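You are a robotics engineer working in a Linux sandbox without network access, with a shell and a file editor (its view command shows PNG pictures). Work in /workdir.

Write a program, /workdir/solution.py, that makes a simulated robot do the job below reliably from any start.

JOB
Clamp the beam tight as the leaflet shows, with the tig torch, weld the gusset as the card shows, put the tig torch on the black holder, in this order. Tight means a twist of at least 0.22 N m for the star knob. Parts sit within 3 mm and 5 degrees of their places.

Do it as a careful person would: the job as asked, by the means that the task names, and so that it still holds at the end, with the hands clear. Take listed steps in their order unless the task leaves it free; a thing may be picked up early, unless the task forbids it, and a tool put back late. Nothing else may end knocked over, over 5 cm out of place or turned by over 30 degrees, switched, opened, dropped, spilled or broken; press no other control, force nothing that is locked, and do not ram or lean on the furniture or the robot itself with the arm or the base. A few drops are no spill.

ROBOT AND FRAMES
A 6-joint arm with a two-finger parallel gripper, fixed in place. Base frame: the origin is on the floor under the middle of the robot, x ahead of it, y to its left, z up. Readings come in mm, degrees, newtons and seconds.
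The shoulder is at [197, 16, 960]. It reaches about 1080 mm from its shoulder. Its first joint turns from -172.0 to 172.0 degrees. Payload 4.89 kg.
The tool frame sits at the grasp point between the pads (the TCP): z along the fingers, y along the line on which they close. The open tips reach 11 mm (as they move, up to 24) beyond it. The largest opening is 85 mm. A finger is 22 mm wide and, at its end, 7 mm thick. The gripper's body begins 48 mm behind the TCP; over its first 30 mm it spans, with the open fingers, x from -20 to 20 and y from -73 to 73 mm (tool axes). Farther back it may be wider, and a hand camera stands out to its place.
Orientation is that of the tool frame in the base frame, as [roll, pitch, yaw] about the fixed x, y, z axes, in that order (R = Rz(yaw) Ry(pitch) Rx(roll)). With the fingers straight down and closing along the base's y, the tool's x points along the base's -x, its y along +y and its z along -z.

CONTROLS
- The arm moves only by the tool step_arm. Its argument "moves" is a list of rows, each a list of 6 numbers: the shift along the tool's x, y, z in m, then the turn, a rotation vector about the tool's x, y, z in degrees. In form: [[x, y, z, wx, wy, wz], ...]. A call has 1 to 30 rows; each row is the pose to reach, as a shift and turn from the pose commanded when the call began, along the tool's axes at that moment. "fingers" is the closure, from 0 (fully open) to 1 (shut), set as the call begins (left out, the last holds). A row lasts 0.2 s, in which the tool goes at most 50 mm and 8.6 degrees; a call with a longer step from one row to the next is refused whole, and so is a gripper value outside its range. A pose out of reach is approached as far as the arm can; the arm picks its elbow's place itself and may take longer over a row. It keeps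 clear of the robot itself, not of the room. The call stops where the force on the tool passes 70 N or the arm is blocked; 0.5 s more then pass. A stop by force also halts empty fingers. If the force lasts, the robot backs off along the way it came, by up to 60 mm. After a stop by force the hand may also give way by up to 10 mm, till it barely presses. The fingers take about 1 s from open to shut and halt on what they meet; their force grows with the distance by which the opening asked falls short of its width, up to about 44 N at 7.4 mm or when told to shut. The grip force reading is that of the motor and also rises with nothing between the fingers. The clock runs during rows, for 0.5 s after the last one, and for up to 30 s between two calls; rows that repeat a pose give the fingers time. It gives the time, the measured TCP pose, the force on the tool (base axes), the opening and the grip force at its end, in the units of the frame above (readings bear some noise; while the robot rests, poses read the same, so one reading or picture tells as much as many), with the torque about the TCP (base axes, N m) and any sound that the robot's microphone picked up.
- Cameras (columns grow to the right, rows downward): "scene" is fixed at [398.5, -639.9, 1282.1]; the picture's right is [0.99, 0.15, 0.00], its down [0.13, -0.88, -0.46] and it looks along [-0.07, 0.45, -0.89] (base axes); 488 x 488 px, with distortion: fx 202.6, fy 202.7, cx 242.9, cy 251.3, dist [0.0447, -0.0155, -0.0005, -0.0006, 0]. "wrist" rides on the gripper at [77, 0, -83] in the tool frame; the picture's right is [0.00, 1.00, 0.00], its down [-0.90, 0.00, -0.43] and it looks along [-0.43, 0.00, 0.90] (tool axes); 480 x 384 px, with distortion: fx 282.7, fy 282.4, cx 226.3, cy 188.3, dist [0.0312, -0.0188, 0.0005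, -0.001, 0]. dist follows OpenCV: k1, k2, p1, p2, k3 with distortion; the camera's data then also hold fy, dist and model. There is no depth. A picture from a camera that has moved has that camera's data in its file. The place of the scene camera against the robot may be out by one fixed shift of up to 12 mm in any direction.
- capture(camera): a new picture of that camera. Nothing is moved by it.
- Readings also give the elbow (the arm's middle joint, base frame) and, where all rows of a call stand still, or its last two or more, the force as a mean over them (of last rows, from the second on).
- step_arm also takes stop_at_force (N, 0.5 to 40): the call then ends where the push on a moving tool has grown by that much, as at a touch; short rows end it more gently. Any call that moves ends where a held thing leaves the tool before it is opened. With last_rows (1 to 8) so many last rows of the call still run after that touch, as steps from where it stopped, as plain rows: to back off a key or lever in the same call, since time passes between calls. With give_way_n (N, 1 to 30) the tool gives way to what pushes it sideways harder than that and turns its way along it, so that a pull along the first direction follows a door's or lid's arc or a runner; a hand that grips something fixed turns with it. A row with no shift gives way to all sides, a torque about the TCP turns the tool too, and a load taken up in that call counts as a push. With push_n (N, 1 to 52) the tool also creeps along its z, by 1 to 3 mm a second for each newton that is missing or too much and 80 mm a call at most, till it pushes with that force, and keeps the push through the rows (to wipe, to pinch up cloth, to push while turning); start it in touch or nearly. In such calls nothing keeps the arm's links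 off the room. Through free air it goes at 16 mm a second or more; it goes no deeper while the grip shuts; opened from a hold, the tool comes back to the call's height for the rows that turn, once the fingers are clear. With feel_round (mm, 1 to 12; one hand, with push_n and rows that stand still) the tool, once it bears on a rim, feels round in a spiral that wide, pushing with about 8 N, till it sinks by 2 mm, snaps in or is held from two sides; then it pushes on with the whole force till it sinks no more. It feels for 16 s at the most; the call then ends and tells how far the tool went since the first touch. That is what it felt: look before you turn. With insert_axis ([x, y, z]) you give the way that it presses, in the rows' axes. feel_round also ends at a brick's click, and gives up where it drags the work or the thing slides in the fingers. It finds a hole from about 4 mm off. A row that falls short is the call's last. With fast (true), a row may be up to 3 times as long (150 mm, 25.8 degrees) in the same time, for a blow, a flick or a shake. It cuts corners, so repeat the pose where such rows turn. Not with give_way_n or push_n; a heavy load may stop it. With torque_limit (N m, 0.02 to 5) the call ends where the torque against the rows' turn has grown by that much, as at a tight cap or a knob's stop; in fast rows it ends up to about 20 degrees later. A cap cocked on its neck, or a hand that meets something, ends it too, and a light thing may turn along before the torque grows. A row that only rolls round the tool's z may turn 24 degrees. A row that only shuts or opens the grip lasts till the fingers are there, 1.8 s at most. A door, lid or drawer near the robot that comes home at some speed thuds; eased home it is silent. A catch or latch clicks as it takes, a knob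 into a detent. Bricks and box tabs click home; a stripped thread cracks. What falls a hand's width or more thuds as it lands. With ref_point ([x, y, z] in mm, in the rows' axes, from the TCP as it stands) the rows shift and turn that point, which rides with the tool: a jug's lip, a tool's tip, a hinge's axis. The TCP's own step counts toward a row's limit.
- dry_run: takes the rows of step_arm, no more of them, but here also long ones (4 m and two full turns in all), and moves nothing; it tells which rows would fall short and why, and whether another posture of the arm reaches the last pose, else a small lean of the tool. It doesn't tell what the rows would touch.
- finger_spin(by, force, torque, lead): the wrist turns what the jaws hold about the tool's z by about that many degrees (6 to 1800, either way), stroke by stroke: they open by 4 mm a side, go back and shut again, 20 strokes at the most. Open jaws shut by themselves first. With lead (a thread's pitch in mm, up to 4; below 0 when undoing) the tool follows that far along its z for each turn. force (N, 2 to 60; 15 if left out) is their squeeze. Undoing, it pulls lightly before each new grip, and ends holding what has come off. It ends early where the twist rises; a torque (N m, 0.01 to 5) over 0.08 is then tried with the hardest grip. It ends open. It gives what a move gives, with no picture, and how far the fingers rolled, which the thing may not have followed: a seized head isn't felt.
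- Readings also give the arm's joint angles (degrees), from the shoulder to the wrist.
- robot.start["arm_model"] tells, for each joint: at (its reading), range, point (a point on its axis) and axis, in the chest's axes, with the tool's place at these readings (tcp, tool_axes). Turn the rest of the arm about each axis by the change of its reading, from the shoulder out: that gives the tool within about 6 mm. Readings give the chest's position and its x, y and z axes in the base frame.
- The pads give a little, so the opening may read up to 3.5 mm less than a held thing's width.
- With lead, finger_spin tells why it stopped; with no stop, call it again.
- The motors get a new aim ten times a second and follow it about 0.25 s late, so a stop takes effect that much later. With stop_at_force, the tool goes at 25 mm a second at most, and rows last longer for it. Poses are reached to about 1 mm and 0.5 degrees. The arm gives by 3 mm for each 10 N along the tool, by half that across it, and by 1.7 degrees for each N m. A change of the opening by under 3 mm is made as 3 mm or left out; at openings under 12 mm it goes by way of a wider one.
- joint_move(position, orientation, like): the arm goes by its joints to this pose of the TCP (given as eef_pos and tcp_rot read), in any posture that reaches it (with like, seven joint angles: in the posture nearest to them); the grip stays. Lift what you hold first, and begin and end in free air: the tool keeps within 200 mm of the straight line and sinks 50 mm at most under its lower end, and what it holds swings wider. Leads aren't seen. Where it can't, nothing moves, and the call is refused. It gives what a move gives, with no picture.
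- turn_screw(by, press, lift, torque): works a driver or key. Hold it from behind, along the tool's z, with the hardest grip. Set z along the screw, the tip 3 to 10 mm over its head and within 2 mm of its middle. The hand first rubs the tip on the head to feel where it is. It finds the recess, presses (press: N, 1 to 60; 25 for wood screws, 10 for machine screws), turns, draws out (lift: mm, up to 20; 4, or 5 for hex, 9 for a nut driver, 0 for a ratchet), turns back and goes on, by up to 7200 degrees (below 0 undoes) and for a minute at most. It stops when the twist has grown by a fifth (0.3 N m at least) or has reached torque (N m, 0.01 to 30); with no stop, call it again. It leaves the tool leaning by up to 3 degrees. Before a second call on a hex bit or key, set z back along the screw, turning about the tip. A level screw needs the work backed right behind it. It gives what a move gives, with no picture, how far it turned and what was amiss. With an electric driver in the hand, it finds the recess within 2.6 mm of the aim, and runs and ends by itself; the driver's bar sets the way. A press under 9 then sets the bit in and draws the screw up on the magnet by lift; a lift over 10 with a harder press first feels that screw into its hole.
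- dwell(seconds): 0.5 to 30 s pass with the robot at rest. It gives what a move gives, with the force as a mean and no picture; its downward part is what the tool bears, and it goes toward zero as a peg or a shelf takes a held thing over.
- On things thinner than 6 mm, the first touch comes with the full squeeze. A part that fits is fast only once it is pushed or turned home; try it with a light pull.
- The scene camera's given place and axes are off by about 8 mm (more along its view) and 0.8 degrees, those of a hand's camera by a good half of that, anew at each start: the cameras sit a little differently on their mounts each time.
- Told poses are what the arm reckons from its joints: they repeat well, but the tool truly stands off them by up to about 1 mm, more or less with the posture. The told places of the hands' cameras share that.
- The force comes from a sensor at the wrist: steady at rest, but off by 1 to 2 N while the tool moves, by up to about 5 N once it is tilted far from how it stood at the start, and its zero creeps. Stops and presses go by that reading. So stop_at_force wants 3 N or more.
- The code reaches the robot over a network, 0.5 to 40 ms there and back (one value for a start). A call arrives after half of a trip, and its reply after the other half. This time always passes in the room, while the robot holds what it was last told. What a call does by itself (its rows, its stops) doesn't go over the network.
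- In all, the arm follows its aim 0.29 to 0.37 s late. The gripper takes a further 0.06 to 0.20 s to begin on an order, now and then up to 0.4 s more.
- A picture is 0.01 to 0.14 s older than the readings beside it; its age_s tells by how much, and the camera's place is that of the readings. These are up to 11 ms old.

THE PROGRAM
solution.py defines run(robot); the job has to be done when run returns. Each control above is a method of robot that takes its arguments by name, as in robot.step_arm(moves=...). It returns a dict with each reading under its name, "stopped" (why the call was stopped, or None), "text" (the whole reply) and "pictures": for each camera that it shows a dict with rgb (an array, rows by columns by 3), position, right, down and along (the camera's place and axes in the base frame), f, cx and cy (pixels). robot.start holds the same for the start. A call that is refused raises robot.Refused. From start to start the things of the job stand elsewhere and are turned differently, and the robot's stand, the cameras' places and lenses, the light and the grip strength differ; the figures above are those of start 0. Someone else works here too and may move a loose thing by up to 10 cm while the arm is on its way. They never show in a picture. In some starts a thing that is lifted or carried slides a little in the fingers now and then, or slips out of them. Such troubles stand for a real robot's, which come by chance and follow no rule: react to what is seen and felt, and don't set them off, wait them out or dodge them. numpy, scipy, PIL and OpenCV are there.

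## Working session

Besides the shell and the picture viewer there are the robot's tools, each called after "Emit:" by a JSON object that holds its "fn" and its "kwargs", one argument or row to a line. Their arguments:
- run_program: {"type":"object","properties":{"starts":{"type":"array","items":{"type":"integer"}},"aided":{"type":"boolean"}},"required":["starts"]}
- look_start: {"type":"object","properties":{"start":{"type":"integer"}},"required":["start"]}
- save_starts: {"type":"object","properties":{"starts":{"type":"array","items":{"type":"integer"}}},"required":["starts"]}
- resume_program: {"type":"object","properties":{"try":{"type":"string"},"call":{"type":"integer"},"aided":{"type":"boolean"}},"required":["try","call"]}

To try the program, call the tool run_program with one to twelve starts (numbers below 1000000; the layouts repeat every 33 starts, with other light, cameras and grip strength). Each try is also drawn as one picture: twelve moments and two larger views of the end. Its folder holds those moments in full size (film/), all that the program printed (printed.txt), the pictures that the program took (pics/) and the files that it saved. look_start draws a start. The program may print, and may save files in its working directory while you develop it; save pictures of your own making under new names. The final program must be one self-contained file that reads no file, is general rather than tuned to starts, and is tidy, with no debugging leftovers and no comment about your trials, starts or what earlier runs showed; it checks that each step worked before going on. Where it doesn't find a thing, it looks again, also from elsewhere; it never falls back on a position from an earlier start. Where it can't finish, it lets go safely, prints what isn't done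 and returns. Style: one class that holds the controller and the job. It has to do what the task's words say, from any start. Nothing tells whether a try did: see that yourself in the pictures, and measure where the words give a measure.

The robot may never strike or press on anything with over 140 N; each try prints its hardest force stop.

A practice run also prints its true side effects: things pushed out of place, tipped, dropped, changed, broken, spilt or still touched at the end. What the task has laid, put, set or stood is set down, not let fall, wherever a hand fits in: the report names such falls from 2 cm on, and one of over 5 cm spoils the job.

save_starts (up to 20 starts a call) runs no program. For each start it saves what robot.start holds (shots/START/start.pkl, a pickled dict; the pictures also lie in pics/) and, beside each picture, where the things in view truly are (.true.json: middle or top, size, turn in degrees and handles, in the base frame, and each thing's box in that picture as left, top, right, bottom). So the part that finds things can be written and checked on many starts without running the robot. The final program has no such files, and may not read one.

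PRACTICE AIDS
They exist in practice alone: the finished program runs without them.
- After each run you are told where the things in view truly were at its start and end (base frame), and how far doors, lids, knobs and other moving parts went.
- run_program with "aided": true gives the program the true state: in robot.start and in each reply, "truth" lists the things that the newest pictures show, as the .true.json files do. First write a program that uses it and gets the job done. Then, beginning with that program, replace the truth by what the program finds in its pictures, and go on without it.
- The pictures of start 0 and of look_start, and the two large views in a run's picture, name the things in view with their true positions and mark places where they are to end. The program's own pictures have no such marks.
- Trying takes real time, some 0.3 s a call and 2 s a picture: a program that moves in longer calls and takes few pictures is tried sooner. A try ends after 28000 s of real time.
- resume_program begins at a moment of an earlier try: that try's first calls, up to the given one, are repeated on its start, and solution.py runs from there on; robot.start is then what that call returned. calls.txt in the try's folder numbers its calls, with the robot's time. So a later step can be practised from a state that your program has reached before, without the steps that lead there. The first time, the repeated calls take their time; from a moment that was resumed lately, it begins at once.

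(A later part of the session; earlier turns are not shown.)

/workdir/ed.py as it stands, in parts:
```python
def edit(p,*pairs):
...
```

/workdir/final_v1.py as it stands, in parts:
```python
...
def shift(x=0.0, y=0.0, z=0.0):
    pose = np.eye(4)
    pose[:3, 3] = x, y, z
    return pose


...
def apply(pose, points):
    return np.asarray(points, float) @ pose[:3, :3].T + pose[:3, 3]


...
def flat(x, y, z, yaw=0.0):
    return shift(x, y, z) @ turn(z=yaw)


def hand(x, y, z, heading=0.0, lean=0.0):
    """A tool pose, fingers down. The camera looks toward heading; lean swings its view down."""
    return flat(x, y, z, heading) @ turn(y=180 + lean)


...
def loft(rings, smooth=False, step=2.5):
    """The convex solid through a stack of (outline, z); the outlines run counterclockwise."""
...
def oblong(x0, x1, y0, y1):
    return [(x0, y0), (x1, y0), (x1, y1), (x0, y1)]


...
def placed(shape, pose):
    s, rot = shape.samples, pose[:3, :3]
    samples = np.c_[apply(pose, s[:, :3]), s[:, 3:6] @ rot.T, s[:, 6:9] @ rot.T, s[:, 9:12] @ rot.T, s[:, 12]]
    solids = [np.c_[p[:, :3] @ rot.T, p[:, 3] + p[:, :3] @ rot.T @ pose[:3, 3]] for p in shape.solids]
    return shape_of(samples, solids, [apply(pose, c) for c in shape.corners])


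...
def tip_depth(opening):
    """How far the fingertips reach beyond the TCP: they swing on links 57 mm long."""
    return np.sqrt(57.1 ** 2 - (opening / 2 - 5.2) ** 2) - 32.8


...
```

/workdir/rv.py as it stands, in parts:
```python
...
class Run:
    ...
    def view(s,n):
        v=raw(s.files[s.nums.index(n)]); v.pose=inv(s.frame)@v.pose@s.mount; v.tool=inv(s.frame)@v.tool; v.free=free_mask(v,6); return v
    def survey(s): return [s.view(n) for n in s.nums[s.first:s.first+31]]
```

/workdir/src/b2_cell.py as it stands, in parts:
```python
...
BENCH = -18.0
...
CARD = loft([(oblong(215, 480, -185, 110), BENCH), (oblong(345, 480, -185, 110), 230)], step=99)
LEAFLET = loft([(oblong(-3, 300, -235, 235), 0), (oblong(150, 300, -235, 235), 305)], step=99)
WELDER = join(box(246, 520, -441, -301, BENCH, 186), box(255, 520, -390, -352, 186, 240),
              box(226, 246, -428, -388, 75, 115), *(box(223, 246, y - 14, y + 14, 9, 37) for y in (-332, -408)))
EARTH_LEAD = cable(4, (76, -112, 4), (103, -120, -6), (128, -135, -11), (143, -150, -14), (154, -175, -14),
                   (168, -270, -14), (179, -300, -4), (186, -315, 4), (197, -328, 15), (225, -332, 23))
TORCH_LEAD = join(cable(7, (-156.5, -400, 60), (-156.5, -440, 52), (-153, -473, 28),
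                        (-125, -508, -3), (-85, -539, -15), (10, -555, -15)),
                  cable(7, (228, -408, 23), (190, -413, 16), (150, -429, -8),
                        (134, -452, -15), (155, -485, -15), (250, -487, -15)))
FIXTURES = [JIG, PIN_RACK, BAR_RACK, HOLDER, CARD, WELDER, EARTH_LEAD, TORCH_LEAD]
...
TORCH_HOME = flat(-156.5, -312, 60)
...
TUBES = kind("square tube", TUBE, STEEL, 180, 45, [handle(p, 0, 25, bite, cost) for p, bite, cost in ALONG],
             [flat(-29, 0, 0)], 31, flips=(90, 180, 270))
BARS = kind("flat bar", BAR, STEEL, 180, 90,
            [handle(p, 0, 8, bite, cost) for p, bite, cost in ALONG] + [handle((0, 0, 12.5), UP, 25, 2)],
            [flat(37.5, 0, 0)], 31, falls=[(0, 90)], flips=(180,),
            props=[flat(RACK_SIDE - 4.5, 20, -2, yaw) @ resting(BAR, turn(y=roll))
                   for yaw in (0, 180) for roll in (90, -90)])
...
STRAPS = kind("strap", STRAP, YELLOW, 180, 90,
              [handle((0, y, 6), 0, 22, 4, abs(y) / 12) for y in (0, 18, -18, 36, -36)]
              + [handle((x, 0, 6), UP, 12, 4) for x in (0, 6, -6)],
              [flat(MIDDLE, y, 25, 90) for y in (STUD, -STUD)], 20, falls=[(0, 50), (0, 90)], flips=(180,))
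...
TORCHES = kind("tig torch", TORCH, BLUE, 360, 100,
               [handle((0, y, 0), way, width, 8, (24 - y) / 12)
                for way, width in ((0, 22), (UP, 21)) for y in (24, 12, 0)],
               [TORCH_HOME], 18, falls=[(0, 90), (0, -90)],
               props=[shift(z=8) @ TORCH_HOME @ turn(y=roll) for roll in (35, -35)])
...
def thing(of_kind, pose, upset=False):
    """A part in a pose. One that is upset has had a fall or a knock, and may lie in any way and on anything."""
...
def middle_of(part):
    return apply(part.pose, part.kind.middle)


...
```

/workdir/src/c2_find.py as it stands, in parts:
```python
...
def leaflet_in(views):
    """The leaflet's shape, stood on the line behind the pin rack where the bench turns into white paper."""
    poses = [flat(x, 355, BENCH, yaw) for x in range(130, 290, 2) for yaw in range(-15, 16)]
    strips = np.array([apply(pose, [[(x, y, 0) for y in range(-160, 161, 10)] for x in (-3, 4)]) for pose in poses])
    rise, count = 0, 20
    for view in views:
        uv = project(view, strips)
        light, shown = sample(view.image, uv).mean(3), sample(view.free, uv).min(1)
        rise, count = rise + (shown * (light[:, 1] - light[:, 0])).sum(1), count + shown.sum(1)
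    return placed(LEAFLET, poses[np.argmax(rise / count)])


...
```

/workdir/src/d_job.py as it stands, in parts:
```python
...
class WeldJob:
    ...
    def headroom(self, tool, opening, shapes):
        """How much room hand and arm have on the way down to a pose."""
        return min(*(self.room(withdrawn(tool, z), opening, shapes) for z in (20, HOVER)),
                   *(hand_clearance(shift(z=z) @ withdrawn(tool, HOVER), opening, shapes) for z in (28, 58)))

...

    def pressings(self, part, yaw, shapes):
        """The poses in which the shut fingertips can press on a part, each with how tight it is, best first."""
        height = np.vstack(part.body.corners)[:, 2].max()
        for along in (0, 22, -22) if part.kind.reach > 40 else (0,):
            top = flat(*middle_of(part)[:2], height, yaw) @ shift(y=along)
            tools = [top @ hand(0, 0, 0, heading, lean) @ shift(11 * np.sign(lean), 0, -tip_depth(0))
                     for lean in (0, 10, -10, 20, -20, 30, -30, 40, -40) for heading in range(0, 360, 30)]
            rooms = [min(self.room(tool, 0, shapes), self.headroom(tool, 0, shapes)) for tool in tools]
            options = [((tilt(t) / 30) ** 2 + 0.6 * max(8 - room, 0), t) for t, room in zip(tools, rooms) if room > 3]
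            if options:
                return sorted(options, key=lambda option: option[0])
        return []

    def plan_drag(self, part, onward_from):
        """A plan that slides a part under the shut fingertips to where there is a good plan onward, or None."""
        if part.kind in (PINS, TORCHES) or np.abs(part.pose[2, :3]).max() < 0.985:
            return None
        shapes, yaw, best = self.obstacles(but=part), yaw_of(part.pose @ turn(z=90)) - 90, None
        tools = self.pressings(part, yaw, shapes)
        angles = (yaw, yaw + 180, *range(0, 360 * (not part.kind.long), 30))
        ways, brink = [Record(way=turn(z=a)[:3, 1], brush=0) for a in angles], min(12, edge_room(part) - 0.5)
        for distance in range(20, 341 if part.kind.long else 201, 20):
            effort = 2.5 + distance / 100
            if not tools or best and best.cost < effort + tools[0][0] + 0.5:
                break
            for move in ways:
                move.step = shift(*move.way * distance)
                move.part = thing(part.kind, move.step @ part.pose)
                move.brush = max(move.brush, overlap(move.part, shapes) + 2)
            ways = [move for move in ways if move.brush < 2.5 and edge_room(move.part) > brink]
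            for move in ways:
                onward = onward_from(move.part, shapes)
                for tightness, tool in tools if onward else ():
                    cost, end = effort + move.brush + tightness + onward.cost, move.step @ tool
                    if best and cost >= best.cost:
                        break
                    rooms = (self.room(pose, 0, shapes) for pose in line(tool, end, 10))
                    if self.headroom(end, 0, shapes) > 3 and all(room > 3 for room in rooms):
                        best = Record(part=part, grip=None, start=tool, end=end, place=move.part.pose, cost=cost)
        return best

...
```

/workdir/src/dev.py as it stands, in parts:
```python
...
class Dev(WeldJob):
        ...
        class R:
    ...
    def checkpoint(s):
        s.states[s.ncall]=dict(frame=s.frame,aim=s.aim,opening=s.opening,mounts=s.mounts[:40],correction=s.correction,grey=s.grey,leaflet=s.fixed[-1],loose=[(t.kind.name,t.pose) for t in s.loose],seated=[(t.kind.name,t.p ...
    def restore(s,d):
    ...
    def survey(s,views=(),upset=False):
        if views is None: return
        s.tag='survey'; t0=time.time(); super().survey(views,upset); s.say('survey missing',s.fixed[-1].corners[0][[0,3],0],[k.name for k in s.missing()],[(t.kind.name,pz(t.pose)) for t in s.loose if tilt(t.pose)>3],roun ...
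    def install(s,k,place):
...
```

```bash
cd /workdir; for s in 11 44 77 110 143 209; do echo "=== $s"; grep -v "^.*\] *\. " runs/036_start$s/dev.txt | grep -E "along|PUSH|TRUE (touch|dragged|risen)|reply" | cut -c1-210; done
```

```text
=== 11
[28 t=45] along 12
[28 t=45] plan PUSH [ 173.1 -163.1  -18.     5.4    0. ] [ 178.6 -150.5   19.6 -174.6  170. ] 13.732519762085559
[34 t=54]    TRUE touch [ 173.6 -163.5  -13.2] -175.0 0 tool [ 178.4 -150.5   18.8] F [-0.2, -0.6, 1.2] w 0.0
[35 t=54]    reply step_arm eef_pos: [931.3, -312.0, 778.1] | tcp_rot: [-179.4, 10.0, -174.2] | wrist_force: [0.0, -4.6, 8.6] | width: 0.0
[36 t=57]    TRUE dragged [ 175.5 -126.5  -13.2] -174.0 0 tool [ 179.8 -112.5   18.9] F [0.0, -4.6, 8.6] w 0.0
[38 t=58]    TRUE risen [ 174.5 -125.5  -13.2] -174.0 0 tool [ 179.4 -110.6   55.9] F [-0.6, -0.7, 0.2] w 0.0
[43 t=67] plan PUSH [ 174.  -125.1  -18.     5.7    0. ] [ 181.8 -136.3   19.6 -174.3  170. ] 20.90229207054974
[49 t=75]    TRUE touch [ 174.5 -125.5  -13.2] -174.0 0 tool [ 182.1 -135.9   18.9] F [-0.7, -0.2, 1.9] w 0.0
[50 t=75]    reply step_arm eef_pos: [934.2, -375.1, 778.1] | tcp_rot: [-179.8, 9.9, -174.2] | wrist_force: [-1.7, 3.7, 9.0] | width: 0.0
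[51 t=78]    TRUE dragged [ 175.6 -163.5  -13.2] -175.0 0 tool [ 182.8 -175.6   18.9] F [-1.7, 3.7, 9.0] w 0.0
[53 t=80]    TRUE risen [ 175.6 -163.5  -13.2] -175.0 0 tool [ 182.8 -176.3   56.8] F [-0.7, -0.4, 1.1] w 0.0
[58 t=89] plan PUSH [ 174.9 -163.5  -18.     5.4    0. ] [ 180.4 -150.9   19.6 -174.6  170. ] 15.46318924817254
[64 t=97]    TRUE touch [ 175.6 -163.5  -13.2] -175.0 0 tool [ 180.5 -151.    19.1] F [-1.0, -0.7, 1.2] w 0.0
[65 t=97]    reply step_arm eef_pos: [932.8, -312.7, 778.0] | tcp_rot: [-179.6, 9.7, -174.2] | wrist_force: [-0.3, -4.9, 7.7] | width: 0.0
[66 t=100]    TRUE dragged [ 176.5 -126.5  -13.2] -174.0 0 tool [ 181.3 -113.2   18.8] F [-0.3, -4.9, 7.7] w 0.0
[68 t=101]    TRUE risen [ 175.5 -125.5  -13.2] -174.0 0 tool [ 181.  -110.8   55.8] F [-0.7, -0.2, 0.6] w 0.0
[73 t=111] plan PUSH [ 175.6 -126.   -18.     5.8    0. ] [ 183.4 -137.2   19.6 -174.2  170. ] 20.533903781163957
[79 t=119]    TRUE touch [ 175.5 -125.5  -13.2] -174.0 0 tool [ 183.6 -137.1   19. ] F [-0.5, -0.5, 1.0] w 0.0
[80 t=119]    reply step_arm eef_pos: [935.9, -375.6, 778.2] | tcp_rot: [179.6, 9.8, -174.5] | wrist_force: [-1.6, 3.6, 8.5] | width: 0.0
[81 t=122]    TRUE dragged [ 176.6 -163.5  -13.2] -175.0 0 tool [ 184.5 -176.1   19. ] F [-1.6, 3.6, 8.5] w 0.0
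[83 t=123]    TRUE risen [ 176.6 -163.5  -13.2] -175.0 0 tool [ 184.2 -176.7   55.6] F [-0.6, -0.7, 0.4] w 0.0
=== 44
[30 t=48] along 12
[30 t=48] plan PUSH [ 173.3 -162.9  -18.     5.4    0. ] [ 178.8 -150.3   19.6 -174.6  170. ] 13.969332418465399
[36 t=57]    TRUE touch [ 173.3 -162.   -12.4] -175.0 0 tool [ 178.4 -149.8   19.1] F [0.5, -0.3, 0.7] w 0.0
[37 t=57]    reply step_arm eef_pos: [932.1, -313.2, 777.5] | tcp_rot: [-179.5, 10.2, -174.2] | wrist_force: [1.3, -3.8, 10.0] | width: 0.0
[38 t=60]    TRUE dragged [ 175.3 -125.   -12.4] -174.0 0 tool [ 180.4 -112.2   19.1] F [1.3, -3.8, 10.0] w 0.0
[40 t=61]    TRUE risen [ 174.3 -124.   -12.4] -174.0 0 tool [ 179.9 -110.    54. ] F [-0.3, -0.4, -0.6] w 0.0
[45 t=70] plan PUSH [ 174.7 -124.8  -18.     5.6    0. ] [ 182.5 -136.1   19.6 -174.4  170. ] 21.17740977756469
[51 t=78]    TRUE touch [ 174.3 -124.   -12.4] -174.0 0 tool [ 182.3 -136.    19.2] F [0.5, -0.3, 0.3] w 0.0
[52 t=78]    reply step_arm eef_pos: [934.8, -377.3, 777.3] | tcp_rot: [-179.9, 10.1, -174.4] | wrist_force: [-1.5, 3.1, 9.3] | width: 0.0
[53 t=81]    TRUE dragged [ 175.3 -163.   -12.4] -175.0 0 tool [ 183.1 -176.3   18.9] F [-1.5, 3.1, 9.3] w 0.0
[55 t=82]    TRUE risen [ 175.3 -163.   -12.4] -175.0 0 tool [ 183.3 -176.3   55.5] F [0.2, 0.2, -0.6] w 0.0
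[60 t=92] plan PUSH [ 175.2 -164.1  -18.     5.3    0. ] [ 180.7 -151.6   19.6 -174.7  170. ] 15.710557190805389
[66 t=100]    TRUE touch [ 175.3 -163.   -12.4] -175.0 0 tool [ 180.6 -151.6   19.1] F [0.7, -0.1, 0.4] w 0.0
[67 t=100]    reply step_arm eef_pos: [933.8, -315.1, 777.5] | tcp_rot: [-179.5, 10.1, -174.8] | wrist_force: [1.3, -4.4, 8.6] | width: 0.0
[68 t=103]    TRUE dragged [ 176.3 -127.   -12.4] -175.0 0 tool [ 182.1 -114.1   19.1] F [1.3, -4.4, 8.6] w 0.0
[70 t=104]    TRUE risen [ 176.3 -125.   -12.4] -175.0 0 tool [ 181.9 -111.6   55.4] F [0.1, -0.2, -0.5] w 0.0
[75 t=114] plan PUSH [ 176.1 -126.3  -18.     5.6    0. ] [ 183.9 -137.6   19.6 -174.4  170. ] 20.66218484918869
[81 t=122]    TRUE touch [ 176.3 -125.   -12.4] -175.0 0 tool [ 183.8 -137.9   19. ] F [0.7, 0.2, -0.1] w 0.0
[82 t=122]    reply step_arm eef_pos: [936.8, -378.3, 777.5] | tcp_rot: [180.0, 10.0, -174.6] | wrist_force: [-0.3, 1.8, 8.2] | width: 0.0
[83 t=125]    TRUE dragged [ 177.3 -164.   -12.4] -175.0 0 tool [ 185.1 -177.3   19.1] F [-0.3, 1.8, 8.2] w 0.0
[85 t=126]    TRUE risen [ 177.3 -164.   -12.4] -175.0 0 tool [ 185.  -177.7   54.1] F [0.1, -0.1, -0.6] w 0.0
=== 77
[28 t=46] along 0
[28 t=46] plan PUSH [ 173.3 -163.1  -18.     5.4    0. ] [ 179.9 -162.4   19.6 -174.6  170. ] 13.31415255370095
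[34 t=54]    TRUE touch [ 174.1 -162.4  -11.8] -175.0 0 tool [ 179.9 -162.8   19.3] F [0.2, -0.7, 1.0] w 0.0
[35 t=54]    reply step_arm eef_pos: [933.3, -324.5, 776.3] | tcp_rot: [-179.8, 10.3, -174.9] | wrist_force: [2.1, -3.3, 8.7] | width: 0.0
[36 t=57]    TRUE dragged [ 175.1 -124.4  -11.8] -174.0 0 tool [ 181.4 -123.9   18.5] F [2.1, -3.3, 8.7] w 0.0
[38 t=59]    TRUE risen [ 175.1 -122.4   24.2] -174.0 0 tool [ 181.4 -122.4   54.6] F [0.2, 0.0, -2.2] w 0.0
[51 t=79] plan PUSH [ 165.3 -141.5   -9.     3.6   57.1] [ 177.  -141.2   19.6 -176.4  170. ] 16.40228326937998
[57 t=88]    TRUE touch [ 166.1 -140.4   -7.8] 180.0 23 tool [ 177.4 -141.1   20.8] F [0.5, -1.0, 0.5] w 0.0
[58 t=88]    reply step_arm eef_pos: [931.5, -380.6, 778.9] | tcp_rot: [-179.8, 10.3, -176.1] | wrist_force: [1.9, 2.1, 11.4] | width: 0.0
[59 t=91]    TRUE dragged [ 169.1 -179.4   -7.8] -180.0 23 tool [ 179.6 -180.    21.1] F [1.9, 2.1, 11.4] w 0.0
[61 t=92]    TRUE risen [ 168.1 -180.4   27.2] -180.0 23 tool [ 179.3 -180.8   55.8] F [0.0, -0.2, -2.1] w 0.0
[70 t=107] plan PUSH [ 175.9 -177.4  -13.3  119.     6.6] [ 179.8 -183.3   19.6  119.   170. ] 9.626745494700685
=== 110
[28 t=44] along 12
[28 t=44] plan PUSH [ 173.6 -163.1  -18.     5.4    0. ] [ 179.1 -150.6   19.6 -174.6  170. ] 14.209905637828683
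[34 t=52]    TRUE touch [ 173.6 -162.5  -11.2] -175.0 0 tool [ 179.  -150.8   19.6] F [0.0, 0.1, 0.8] w 0.0
[35 t=52]    reply step_arm eef_pos: [931.4, -312.1, 776.7] | tcp_rot: [-179.8, 10.0, -174.7] | wrist_force: [-1.8, -2.1, 10.1] | width: 0.0
[36 t=55]    TRUE dragged [ 174.6 -123.5  -11.2] -174.0 0 tool [ 180.  -111.6   19.5] F [-1.8, -2.1, 10.1] w 0.0
[38 t=56]    TRUE risen [ 174.6 -123.5  -11.2] -174.0 0 tool [ 180.2 -110.3   55.1] F [-0.2, 0.4, -0.3] w 0.0
[43 t=66] plan PUSH [ 174.6 -123.9  -18.     5.6    0. ] [ 182.4 -135.2   19.6 -174.4  170. ] 21.29076361942483
[49 t=74]    TRUE touch [ 174.6 -123.5  -11.2] -174.0 0 tool [ 182.6 -135.2   19.5] F [-0.2, -0.1, 0.5] w 0.0
[50 t=74]    reply step_arm eef_pos: [934.5, -376.3, 776.7] | tcp_rot: [-179.8, 10.2, -174.6] | wrist_force: [0.3, 1.5, 7.6] | width: 0.0
[51 t=76]    TRUE dragged [ 175.6 -163.5  -11.2] -175.0 0 tool [ 183.1 -175.8   19.5] F [0.3, 1.5, 7.6] w 0.0
[53 t=78]    TRUE risen [ 175.6 -163.5  -11.2] -175.0 0 tool [ 183.  -174.8   56.1] F [-0.3, 0.1, -0.2] w 0.0
[58 t=87] plan PUSH [ 175.  -164.   -18.     5.4    0. ] [ 180.5 -151.4   19.6 -174.6  170. ] 15.491622369651083
[64 t=95]    TRUE touch [ 175.6 -163.5  -11.2] -175.0 0 tool [ 180.2 -151.4   19.7] F [-0.4, 0.1, 0.3] w 0.0
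[65 t=95]    reply step_arm eef_pos: [933.7, -315.4, 776.6] | tcp_rot: [-179.5, 9.9, -174.5] | wrist_force: [0.5, -4.6, 8.1] | width: 0.0
[66 t=97]    TRUE dragged [ 176.6 -127.5  -11.2] -174.0 0 tool [ 182.3 -114.9   19.4] F [0.5, -4.6, 8.1] w 0.0
[68 t=99]    TRUE risen [ 176.6 -125.5  -11.2] -174.0 0 tool [ 181.7 -111.5   55.2] F [-0.2, 0.1, -0.1] w 0.0
[73 t=108] plan PUSH [ 175.9 -126.5  -18.     5.5    0. ] [ 183.7 -137.8   19.6 -174.5  170. ] 20.42502446570964
[79 t=115]    TRUE touch [ 176.6 -125.5  -11.2] -174.0 0 tool [ 183.7 -137.7   19.7] F [-0.1, -0.2, 0.6] w 0.0
[80 t=115]    reply step_arm eef_pos: [936.8, -376.9, 776.9] | tcp_rot: [180.0, 10.1, -174.6] | wrist_force: [-1.2, 4.0, 8.6] | width: 0.0
[81 t=118]    TRUE dragged [ 177.6 -163.5  -11.2] -175.0 0 tool [ 185.4 -176.4   19.7] F [-1.2, 4.0, 8.6] w 0.0
[83 t=119]    TRUE risen [ 177.6 -164.5  -11.2] -175.0 0 tool [ 184.8 -178.1   55.2] F [-0.3, -0.3, -0.8] w 0.0
=== 143
[28 t=45] along 12
[28 t=45] plan PUSH [ 173.4 -162.9  -18.     5.4    0. ] [ 178.9 -150.3   19.6 -174.6  170. ] 14.128874622202488
[34 t=53]    TRUE touch [ 173.3 -164.9  -12.4] -175.0 0 tool [ 178.8 -150.9   19.1] F [0.4, 0.3, 1.6] w 0.0
[35 t=53]    reply step_arm eef_pos: [932.3, -310.2, 777.3] | tcp_rot: [-179.6, 10.1, -174.6] | wrist_force: [-0.5, -1.7, 10.6] | width: 0.0
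[36 t=56]    TRUE dragged [ 175.3 -126.9  -12.4] -175.0 0 tool [ 180.6 -112.1   18.9] F [-0.5, -1.7, 10.6] w 0.0
[38 t=58]    TRUE risen [ 175.3 -126.9  -12.4] -175.0 0 tool [ 179.7 -110.7   55.5] F [0.1, 0.2, 0.5] w 0.0
[43 t=67] plan PUSH [ 175.2 -125.   -18.     5.4    0. ] [ 183.  -136.4   19.6 -174.6  170. ] 21.317396431330238
[49 t=75]    TRUE touch [ 175.3 -126.9  -12.4] -175.0 0 tool [ 182.9 -136.3   19. ] F [0.0, 0.0, 1.4] w 0.0
[50 t=75]    reply step_arm eef_pos: [936.1, -373.1, 777.3] | tcp_rot: [179.9, 10.0, -174.6] | wrist_force: [-0.3, 4.7, 9.7] | width: 0.0
[51 t=78]    TRUE dragged [ 176.3 -163.9  -12.4] -175.0 0 tool [ 184.4 -175.    18.9] F [-0.3, 4.7, 9.7] w 0.0
[53 t=79]    TRUE risen [ 176.3 -163.9  -12.4] -175.0 0 tool [ 183.9 -176.2   55.4] F [0.2, 0.2, 0.5] w 0.0
[58 t=89] plan PUSH [ 176.6 -161.9  -18.     5.2    0. ] [ 182.1 -149.4   19.6 -174.8  170. ] 17.37031626009943
[64 t=97]    TRUE touch [ 176.3 -163.9  -12.4] -175.0 0 tool [ 182.2 -149.7   18.9] F [0.5, 0.0, 1.7] w 0.0
[65 t=97]    reply step_arm eef_pos: [935.2, -308.7, 777.4] | tcp_rot: [-179.9, 10.0, -174.9] | wrist_force: [1.5, -2.2, 7.6] | width: 0.0
[66 t=100]    TRUE dragged [ 178.3 -124.9  -12.4] -175.0 0 tool [ 183.5 -110.6   19. ] F [1.5, -2.2, 7.6] w 0.0
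[68 t=101]    TRUE risen [ 177.3 -124.9  -12.4] -175.0 0 tool [ 183.  -109.    55.5] F [0.2, 0.0, -0.2] w 0.0
[73 t=111] plan PUSH [ 177.6 -123.3  -18.     5.4    0. ] [ 185.4 -134.6   19.6 -174.6  170. ] 19.717387029685312
[79 t=119]    TRUE touch [ 177.3 -124.9  -12.4] -175.0 0 tool [ 185.7 -134.8   19.2] F [0.3, 0.0, 1.2] w 0.0
[80 t=119]    reply step_arm eef_pos: [938.4, -371.5, 777.3] | tcp_rot: [-180.0, 10.3, -174.8] | wrist_force: [-0.5, 4.8, 9.1] | width: 0.0
[81 t=121]    TRUE dragged [ 179.3 -163.9  -12.4] -175.0 0 tool [ 186.7 -173.4   18.9] F [-0.5, 4.8, 9.1] w 0.0
[83 t=123]    TRUE risen [ 179.3 -163.9  -12.4] -175.0 0 tool [ 186.  -175.    56.1] F [0.1, 0.1, 0.5] w 0.0
=== 209
[28 t=45] along 12
[28 t=45] plan PUSH [ 173.5 -162.9  -18.     5.5    0. ] [ 179.  -150.3   19.6 -174.5  170. ] 14.195493942407353
[34 t=53]    TRUE touch [ 173.9 -161.5  -11.2] -175.0 0 tool [ 178.8 -150.    19.4] F [0.4, 0.2, 0.7] w 0.0
[35 t=53]    reply step_arm eef_pos: [931.6, -314.3, 776.5] | tcp_rot: [-179.8, 10.1, -174.4] | wrist_force: [0.0, -2.9, 8.1] | width: 0.0
[36 t=56]    TRUE dragged [ 175.8 -124.5  -11.2] -175.0 0 tool [ 180.4 -112.8   19.3] F [0.0, -2.9, 8.1] w 0.0
[38 t=57]    TRUE risen [ 174.8 -123.5  -11.2] -175.0 0 tool [ 180.3 -110.2   54.5] F [1.0, 0.2, 0.1] w 0.0
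[43 t=67] plan PUSH [ 174.9 -125.1  -18.     5.5    0. ] [ 182.6 -136.4   19.6 -174.5  170. ] 21.18668047542058
[49 t=74]    TRUE touch [ 174.8 -123.5  -11.2] -175.0 0 tool [ 182.5 -135.8   19.2] F [0.6, 0.4, 0.9] w 0.0
[50 t=74]    reply step_arm eef_pos: [935.3, -378.0, 776.5] | tcp_rot: [-179.8, 10.0, -174.5] | wrist_force: [0.3, 1.8, 9.2] | width: 0.0
[51 t=77]    TRUE dragged [ 176.9 -162.5  -11.2] -175.0 0 tool [ 184.2 -176.5   19.3] F [0.3, 1.8, 9.2] w 0.0
[53 t=78]    TRUE risen [ 176.9 -162.5  -11.2] -175.0 0 tool [ 183.8 -176.1   55.7] F [0.7, 0.8, -0.5] w 0.0
[58 t=88] plan PUSH [ 176.4 -164.   -18.     5.4    0. ] [ 181.9 -151.4   19.6 -174.6  170. ] 16.9108982300923
[64 t=95]    TRUE touch [ 176.9 -162.5  -11.2] -175.0 0 tool [ 182.2 -151.7   19.2] F [1.3, 0.1, 0.3] w 0.0
[65 t=95]    reply step_arm eef_pos: [934.8, -315.3, 776.6] | tcp_rot: [-179.7, 10.2, -174.6] | wrist_force: [0.7, -3.3, 6.6] | width: 0.0
[66 t=98]    TRUE dragged [ 178.8 -125.5  -11.2] -175.0 0 tool [ 183.6 -113.8   19.4] F [0.7, -3.3, 6.6] w 0.0
[68 t=100]    TRUE risen [ 177.8 -124.5  -11.2] -175.0 0 tool [ 183.5 -111.4   55.6] F [0.6, 0.1, -0.5] w 0.0
[73 t=109] plan PUSH [ 177.9 -125.8  -18.     5.3    0. ] [ 185.6 -137.2   19.6 -174.7  170. ] 19.501891803493066
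[79 t=117]    TRUE touch [ 177.8 -124.5  -11.2] -175.0 0 tool [ 185.7 -137.1   19.4] F [1.0, 0.9, 0.6] w 0.0
[80 t=117]    reply step_arm eef_pos: [938.1, -377.9, 776.5] | tcp_rot: [-179.9, 10.1, -174.7] | wrist_force: [0.3, 3.1, 9.5] | width: 0.0
[81 t=119]    TRUE dragged [ 178.9 -162.5  -11.2] -175.0 0 tool [ 187.  -176.4   19.3] F [0.3, 3.1, 9.5] w 0.0
[83 t=120]    TRUE risen [ 178.9 -162.5  -11.2] -175.0 0 tool [ 186.4 -177.3   55.8] F [1.9, 0.8, -0.9] w 0.0
```

```bash
cd /workdir; cat ed.py; grep -n "CARD\|LEAFLET\|leaflet_in" src/*.py *.py | grep -v "^solution\|^final" | cut -c1-170; cat tp.py; cat t9.py
```

```text
def edit(p,*pairs):
    s=open(p).read()
    for pr in pairs:
        if len(pr)==2:
            a,b=pr; assert s.count(a)==1,(a,s.count(a)); s=s.replace(a,b)
        else:
            a,b,n=pr; assert s.count(a)==1,(a,s.count(a)); i=s.index(a); j=s.index(b,i); s=s[:i]+n+s[j:]
    open(p,'w').write(s)
src/b2_cell.py:38:CARD = loft([(oblong(215, 480, -185, 110), BENCH), (oblong(345, 480, -185, 110), 230)], step=99)
src/b2_cell.py:39:LEAFLET = loft([(oblong(-3, 300, -235, 235), 0), (oblong(150, 300, -235, 235), 305)], step=99)
src/b2_cell.py:48:FIXTURES = [JIG, PIN_RACK, BAR_RACK, HOLDER, CARD, WELDER, EARTH_LEAD, TORCH_LEAD]
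src/c2_find.py:17:def leaflet_in(views):
src/c2_find.py:26:    return placed(LEAFLET, poses[np.argmax(rise / count)])
src/d_job.py:236:            self.fixed, self.loose = FIXTURES + [placed(LEAFLET, shift(165, 355, BENCH))], [thing(TORCHES, TORCH_HOME)]
src/d_job.py:271:            self.grey, self.fixed = bench_grey(views), FIXTURES + [leaflet_in(views)]
src/dev.py:37:        s.loose,s.seated=([thing(KINDS[n],p) for n,p in d[k]] for k in('loose','seated')); s.margin=4; s.fixed=FIXTURES+[d['leaflet']] if 'leaflet' in d els
e15.py:9:            fit.merit -= 0.1 * max(overlap(thing(of_kind, fit.pose), [*FIXTURES, PLACARDS, WELDER]) - 3, 0)
e16.py:3:("PLACARDS = join(","WELDER =","""CARD = loft([(oblong(215, 480, -185, 110), BENCH), (oblong(345, 480, -185, 110), 230)], step=99)
e16.py:4:LEAFLET = loft([(oblong(-3, 300, -235, 235), 0), (oblong(150, 300, -235, 235), 305)], step=99)
e16.py:10:FIXTURES = [JIG, PIN_RACK, BAR_RACK, HOLDER, CARD, WELDER, EARTH_LEAD]
e16.py:13:("def likeness(",'''def leaflet_in(views):
e16.py:22:    return placed(LEAFLET, poses[np.argmax(rise / count)])
e16.py:36:("            fit.merit -= 0.1 * max(overlap(thing(of_kind, fit.pose), [*FIXTURES, PLACARDS, WELDER]) - 3, 0)",
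e16.py:44: "self.fixed, self.loose = FIXTURES + [placed(LEAFLET, shift(165, 355, BENCH))], [thing(TORCHES, TORCH_HOME)]"),
e16.py:48: "            self.grey, self.fixed = bench_grey(views), FIXTURES + [leaflet_in(views)]\n            found = find_parts(views, SEARCH_AREA, self.missing(), self
e16.py:65:edit('src/dev.py',("s.fixed=FIXTURES+SURROUNDINGS","s.fixed=FIXTURES+[d['leaflet']] if 'leaflet' in d else FIXTURES+[placed(LEAFLET,shift(188,355,BENCH))]"),
e16.py:69:    t=open(f).read().replace("FIXTURES+SURROUNDINGS","FIXTURES+[d.get('leaflet') or placed(LEAFLET,shift(188,355,BENCH))]" if f=='st.py' else "FIXTURES+[placed(
e16.py:71:edit('t9.py',("TORCH_HOME)],grey","TORCH_HOME)],FIXTURES+[leaflet_in(V)],grey"),("print(s,len(F),","print(s,leaflet_in(V).corners[0][[0,3],0].round(),len(F),"))
e17.py:2:edit('src/b2_cell.py',("CARD, WELDER, EARTH_LEAD]","CARD, WELDER, EARTH_LEAD, TORCH_LEAD]"))
st.py:10:    s.loose,s.seated=([thing(KINDS[n],p) for n,p in d[k]] for k in('loose','seated')); s.margin=4; s.fixed=FIXTURES+[d.get('leaflet') or placed(LEAFLET,shift(188
t44.py:7:    im=(np.clip(tot/w[...,None]*170,0,255)).astype(np.uint8)[::-1,::-1,::-1].copy(); c=leaflet_in(V).corners[0][[0,3]]
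t45.py:9:    leaf=leaflet_in(V); grey=bench_grey(V); done[s]=leaf
t50.py:3:S=R.survey(); grey=bench_grey(S); fixed=FIXTURES+[leaflet_in(S)]
t50.py:5:for name,fx in (('all',fixed),('no card',[f for f in fixed if f is not CARD])):
t50.py:6:    print(name,[(twist(t.pose),overlap(t,[CARD])) for t in find_parts(vs,area_round((180,-120),125),[STRAPS],[],fx,grey)])
t50.py:8:print([(twist(t.pose),overlap(t,[CARD])) for t in find_parts(vs,area_round((180,-160),60),[STRAPS],[],fixed,grey)])
t9.py:6:    F=find_parts(V,area,[k for k in KIT for _ in k.places],[thing(TORCHES,TORCH_HOME)],FIXTURES+[leaflet_in(V)],grey)
t9.py:11:    print(s,leaflet_in(V).corners[0][[0,3],0].round(),len(F),' '.join(o),round(time.time()-t0),flush=True)
from lg import *
import time,os
NAMES={'locating pin':(PINS,22.5,0),'short square tube':(TUBES,12.5,90),'flat bar':(BARS,12.5,90),'channel rib':(RIBS,12.5,0),'gusset':(GUSSETS,13,90),'clamp strap':(STRAPS,6,0),'star knob':(KNOBS,12.5,0)}
K={k.name:k for k in KIT}
def make(s):
    O,a,R,T=layout(s); F=flat(*O,758,np.degrees(a))
    j=WeldJob(Record(start=dict(eef_pos=[0,0,0],tcp_rot=[180,0,0]))); j.frame=F; j.aim=hand(0,0,150,0); j.fixed=FIXTURES+[pickle.load(open(f'v/leaf{s}.pkl','rb'))]
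    j.loose=[thing(TORCHES,TORCH_HOME)]
    f=[f'v/found{x}.pkl' for x in (s,s+33) if os.path.exists(f'v/found{x}.pkl')]
    if f: j.loose+=[thing(K[n],p) for n,p in pickle.load(open(f[0],'rb'))]
    else:
        for t in T:
            if t['name'] in NAMES:
                k,h,b=NAMES[t['name']]; p=apply(inv(F),t['centre']); th=thing(k,flat(*(p-[0,0,h]),t['yaw']-np.degrees(a)+b))
                if not any(np.linalg.norm(u.pose[:3,3]-th.pose[:3,3])<4 for u in j.loose): j.loose.append(th)
    return j
def lean(t): return f'{tilt(t):.0f}'
def sim(s):
    j=make(s); o=[]; t0=time.time(); miss=[k.name for k in j.missing()]
    for k in KIT+(TORCHES,):
        for place in sorted(k.places,key=lambda p:-np.linalg.norm((j.frame@p)[:2,3]-SHOULDER[:2])):
            if not any(t.kind is k for t in j.loose): continue
            for _ in range(5):
                t1=time.time(); p=j.next_move(k,place)
                if p is None:
                    o.append(f'FAIL {k.name} {[middle_of(t).round() for t in j.loose if t.kind is k]}'); j.forget([t for t in j.loose if t.kind is k][0]); j.seated.append(thing(k,place)); break
                dt=time.time()-t1
                if p.grip is None:
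                    o.append(f'PUSH {p.part.kind.name}{middle_of(p.part)[:2].round()} by {(p.place-p.part.pose)[:2,3].round()} l{lean(p.start)} c{p.cost:.1f} {dt:.0f}s'); j.forget(p.part); j.loose.append(thing(p.part.kind,p.place)); continue
                j.opening=min(j.opening,p.opening); r1=j.route(shift(z=HOVER)@p.grip.tool); j.opening=p.grip.width
                j.forget(p.part); j.load=Record(kind=p.part.kind,hold=p.grip.hold); j.aim=shift(z=32)@p.grip.tool
                r2=j.route(j.over(p.place,k.entry+12)); j.opening=p.release
                if r1 is None or r2 is None: o.append(f'NOROUTE {k.name} {r1 is None} {r2 is None}')
                j.aim=shift(z=HOVER)@p.place@inv(p.grip.hold); j.load=None; j.forget(p.part)
                if p.parking or p.cost>1.5 or dt>5: o.append(f'{"PARK " if p.parking else ""}{p.part.kind.name}{middle_of(p.part)[:2].round()} c{p.cost:.1f} l{lean(p.grip.tool)}/{lean(j.aim)} sk{p.grip.skew} gap{(p.opening-p.grip.width)/2:.1f} {dt:.0f}s')
                (j.loose if p.parking else j.seated).append(thing(p.part.kind,p.place))
                if not p.parking and p.part.kind is k: break
    print(s,f'{time.time()-t0:.0f}s',miss or '',' | '.join(o),flush=True)
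if __name__=='__main__':
    for s in map(int,sys.argv[1:]): sim(s)
from t7 import *
find_parts.__globals__['DEBUG']=print if len(sys.argv)==2 else None
out={}
for s in map(int,sys.argv[1:]):
    V=views_of(s,('cal','survey')); T=uniq(truth_of(s)); t0=time.time(); grey=bench_grey(V)
    F=find_parts(V,area,[k for k in KIT for _ in k.places],[thing(TORCHES,TORCH_HOME)],FIXTURES+[leaflet_in(V)],grey)
    o=[]
    for t in F:
        c=apply(t.pose,t.kind.middle); d=min([(c-u['p'] for u in T if u['name'] in NAMES and NAMES[u['name']][0] is t.kind)][0],key=np.linalg.norm)
        o.append(f'{t.kind.name[:3]} {np.linalg.norm(d):.1f}'+(f'/t{tilt(t.pose):.0f}' if tilt(t.pose)>1.5 else ''))
    print(s,leaflet_in(V).corners[0][[0,3],0].round(),len(F),' '.join(o),round(time.time()-t0),flush=True)
    pickle.dump([(t.kind.name,t.pose) for t in F],open(f'v/found{s}.pkl','wb'))
```

```bash
cd /workdir; cat > e30.py <<'EOF'
from ed import edit
edit('src/b2_cell.py',
("CARD = loft([(oblong(215, 480, -185, 110), BENCH), (oblong(345, 480, -185, 110), 230)], step=99)",
 "CARD = loft([(oblong(-4, 260, -148, 148), 0), (oblong(126, 260, -148, 148), 248)], step=99)"),
("HOLDER, CARD, WELDER, EARTH_LEAD, TORCH_LEAD]","HOLDER, WELDER, EARTH_LEAD, TORCH_LEAD]\nSHEETS = (CARD, shift(200, -37, BENCH)), (LEAFLET, shift(130, 355, BENCH))"))
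edit('src/c2_find.py',
("def leaflet_in(views):","    rise, count = 0, 20",
'''def stood(sheet, nearest, views):
    """A sheet's shape, stood on the line behind its nearest pose where the bench turns into white paper."""
    poses = [nearest @ flat(x, 0, 0, yaw) for x in np.arange(0, 290 - nearest[0, 3], 2) for yaw in range(-15, 16)]
    foot = [[(x, y, 0) for y in np.linspace(-0.7, 0.7, 33) * sheet.bounds[0, 1, 1]] for x in (-3, 4)]
    strips = np.array([apply(pose, foot) for pose in poses])
'''),
("placed(LEAFLET, poses[np.argmax(rise / count)])","placed(sheet, poses[np.argmax(rise / count)])"))
edit('src/d_job.py',
("self.fixed, self.loose = FIXTURES + [placed(LEAFLET, shift(165, 355, BENCH))], [thing(TORCHES, TORCH_HOME)]",
 "self.fixed, self.loose = FIXTURES + [placed(*sheet) for sheet in SHEETS], [thing(TORCHES, TORCH_HOME)]"),
("FIXTURES + [leaflet_in(views)]","FIXTURES + [stood(*sheet, views) for sheet in SHEETS]"),
("    def pressings(self, part, yaw, shapes):","    def plan_drag(",
'''    def pressings(self, part, yaw, shapes):
        """The poses in which the shut fingertips can press on a part, each with how tight it is, best first.

        Leaning fingertips would wedge in a strap's hole, so they press beside its middle.
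        """
        top, options = flat(*middle_of(part)[:2], np.vstack(part.body.corners)[:, 2].max(), yaw), []
        spots = (0, 13, -13, 23, -23) if part.kind in (STRAPS, TUBES, BARS) else (0,)
        for along, lean, heading in product(spots, range(-40, 41, 10), range(0, 360, 30)):
            tool = top @ hand(0, along, 0, heading, lean) @ shift(11 * np.sign(lean), 0, -tip_depth(0))
            room = 0 if part.kind is STRAPS and lean and not along else self.room(tool, 0, shapes)
            room = min(room, self.headroom(tool, 0, shapes)) if room > 3 else 0
            if room > 3:
                options.append(((lean / 30) ** 2 + (along / 30) ** 2 + 0.6 * max(8 - room, 0), tool))
        return sorted(options, key=lambda option: option[0])[:120]

'''))
edit('src/dev.py',("leaflet=s.fixed[-1]","sheets=s.fixed[-2:]"),
("s.fixed=FIXTURES+[d['leaflet']] if 'leaflet' in d else FIXTURES+[placed(LEAFLET,shift(188,355,BENCH))]","s.fixed=FIXTURES+(d.get('sheets') or [placed(CARD,shift(219,-37,BENCH)),d['leaflet']])"),
("s.fixed[-1].corners[0][[0,3],0]","[f.corners[0][[0,3],0] for f in s.fixed[-2:]]"))
edit('tp.py',("FIXTURES+[pickle.load(","FIXTURES+[placed(CARD,shift(219,-37,BENCH)),pickle.load("))
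EOF
python3 e30.py; ./mk.sh z_main.py
cat > t55.py <<'EOF'
from rv import *
import final_v1 as old
for r in sys.argv[1:]:
    try: R=Run(r); S=R.survey()
    except Exception as e: print(r,'skip',e); continue
    print(r,*[stood(*sh,S).corners[0][[0,3],0] for sh in SHEETS],old.leaflet_in(S).corners[0][[0,3],0],flush=True)
    if r.endswith('035_start209'):
        S=[R.view(n) for n in R.nums if 431<=n<=530]; print('  later',*[stood(*sh,S).corners[0][[0,3],0] for sh in SHEETS])
EOF
export OMP_NUM_THREADS=1; (python3 t55.py runs/035_start* runs/030_start* runs/026_start* > /tmp/a.txt 2>&1 &  python3 t55.py runs/032_start* runs/028_start* runs/025_start* > /tmp/b.txt 2>&1; wait); cat /tmp/a.txt /tmp/b.txt
```

```text
runs/035_start200 [216. 216.] [185.1 176.9] [185.1 176.9]
runs/035_start201 [216. 216.] [176.3 241.7] [176.3 241.7]
runs/035_start202 [218.6 213.4] [226.6 259.4] [226.6 259.4]
runs/035_start203 [216. 216.] [180.7 205.3] [180.7 205.3]
runs/035_start204 [216. 216.] [210.8 227.2] [210.8 227.2]
runs/035_start205 [216. 216.] [243.6 194.5] [243.6 194.5]
runs/035_start206 [216. 216.] [257.5 216.5] [257.5 216.5]
runs/035_start207 [216. 216.] [146.9 155.1] [146.9 155.1]
runs/035_start208 [216. 216.] [170.8 187.2] [170.8 187.2]
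runs/035_start209 [216. 216.] [249.4 216.6] [249.4 216.6]
  later [263.5 232.6] [249.4 216.6]
runs/035_start210 [216. 216.] [190.7 215.3] [190.7 215.3]
runs/035_start211 [216. 216.] [208.8 225.2] [208.8 225.2]
runs/030_start132 [216. 216.] [257.9 176.2] [257.9 176.2]
runs/030_start134 [218.6 213.4] [185.1 176.9] [185.1 176.9]
runs/030_start136 [216. 216.] [226.6 259.4] [226.6 259.4]
runs/030_start139 [216. 216.] [243.6 194.5] [243.6 194.5]
runs/030_start142 [216. 216.] [170.8 187.2] [170.8 187.2]
runs/030_start143 [216. 216.] [249.4 216.6] [249.4 216.6]
runs/030_start145 [216. 216.] [208.8 225.2] [208.8 225.2]
runs/030_start150 [216. 216.] [207. 207.] [207. 207.]
runs/030_start152 [216. 216.] [165.1 156.9] [165.1 156.9]
runs/030_start154 [218. 218.] [245.2 228.8] [245.2 228.8]
runs/030_start156 [216. 216.] [229.1 220.9] [229.1 220.9]
runs/030_start162 [216. 216.] [201.4 168.6] [201.4 168.6]
runs/026_start102 [214. 214.] [174.3 239.7] [174.3 239.7]
runs/026_start105 [216. 216.] [210.8 227.2] [210.8 227.2]
runs/026_start107 [216. 216.] [257.5 216.5] [257.5 216.5]
runs/026_start109 [216. 216.] [170.8 187.2] [170.8 187.2]
runs/026_start110 [216. 216.] [249.4 216.6] [249.4 216.6]
runs/026_start111 [216. 216.] [190.7 215.3] [190.7 215.3]
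runs/026_start112 [218. 218.] [210.8 227.2] [210.8 227.2]
runs/026_start113 [216. 216.] [204.8 221.2] [204.8 221.2]
runs/026_start116 [216. 216.] [189.1 180.9] [189.1 180.9]
runs/026_start118 [216. 216.] [183. 183.] [183. 183.]
runs/026_start119 [216. 216.] [167.2 150.8] [167.2 150.8]
runs/026_start99 [216. 216.] [257.9 176.2] [257.9 176.2]
runs/032_start136 [216. 216.] [226.6 259.4] [226.6 259.4]
runs/032_start139 [216. 216.] [243.6 194.5] [243.6 194.5]
runs/032_start143 [216. 216.] [249.4 216.6] [249.4 216.6]
runs/032_start150 [216. 216.] [207. 207.] [207. 207.]
runs/032_start44 [216. 216.] [249.4 216.6] [249.4 216.6]
runs/032_start46 [216. 216.] [208.8 225.2] [208.8 225.2]
runs/032_start51 [216. 216.] [207. 207.] [207. 207.]
runs/032_start53 [216. 216.] [167.2 150.8] [167.2 150.8]
runs/032_start55 [216. 216.] [245.2 228.8] [245.2 228.8]
runs/032_start57 [216. 216.] [229.1 220.9] [229.1 220.9]
runs/032_start63 [216. 216.] [201.4 168.6] [201.4 168.6]
runs/032_start75 [216. 216.] [146.9 155.1] [146.9 155.1]
runs/028_start100 [216. 216.] [223.1 214.9] [223.1 214.9]
runs/028_start103 [216. 216.] [226.6 259.4] [226.6 259.4]
runs/028_start120 [218. 218.] [182.3 247.7] [182.3 247.7]
runs/028_start121 [216. 216.] [243.2 226.8] [243.2 226.8]
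runs/028_start122 [216. 216.] [162.8 179.2] [162.8 179.2]
runs/028_start124 [216. 216.] [209.3 184.7] [209.3 184.7]
runs/028_start125 [216. 216.] [257.3 232.7] [257.3 232.7]
runs/028_start127 [216. 216.] [203.2 186.8] [203.2 186.8]
runs/028_start128 [216. 216.] [196.3 261.7] [196.3 261.7]
runs/028_start129 [220.6 215.4] [201.4 168.6] [201.4 168.6]
runs/028_start130 [220.6 215.4] [253.3 228.7] [253.3 228.7]
runs/028_start131 [216. 216.] [206.8 223.2] [206.8 223.2]
runs/025_start15 [216. 216.] [190.4 247.7] [190.4 247.7]
runs/025_start16 [216. 216.] [231. 231.] [231. 231.]
runs/025_start5 [216. 216.] [180.7 205.3] [180.7 205.3]
runs/025_start9 [216. 216.] [146.9 155.1] [146.9 155.1]
```

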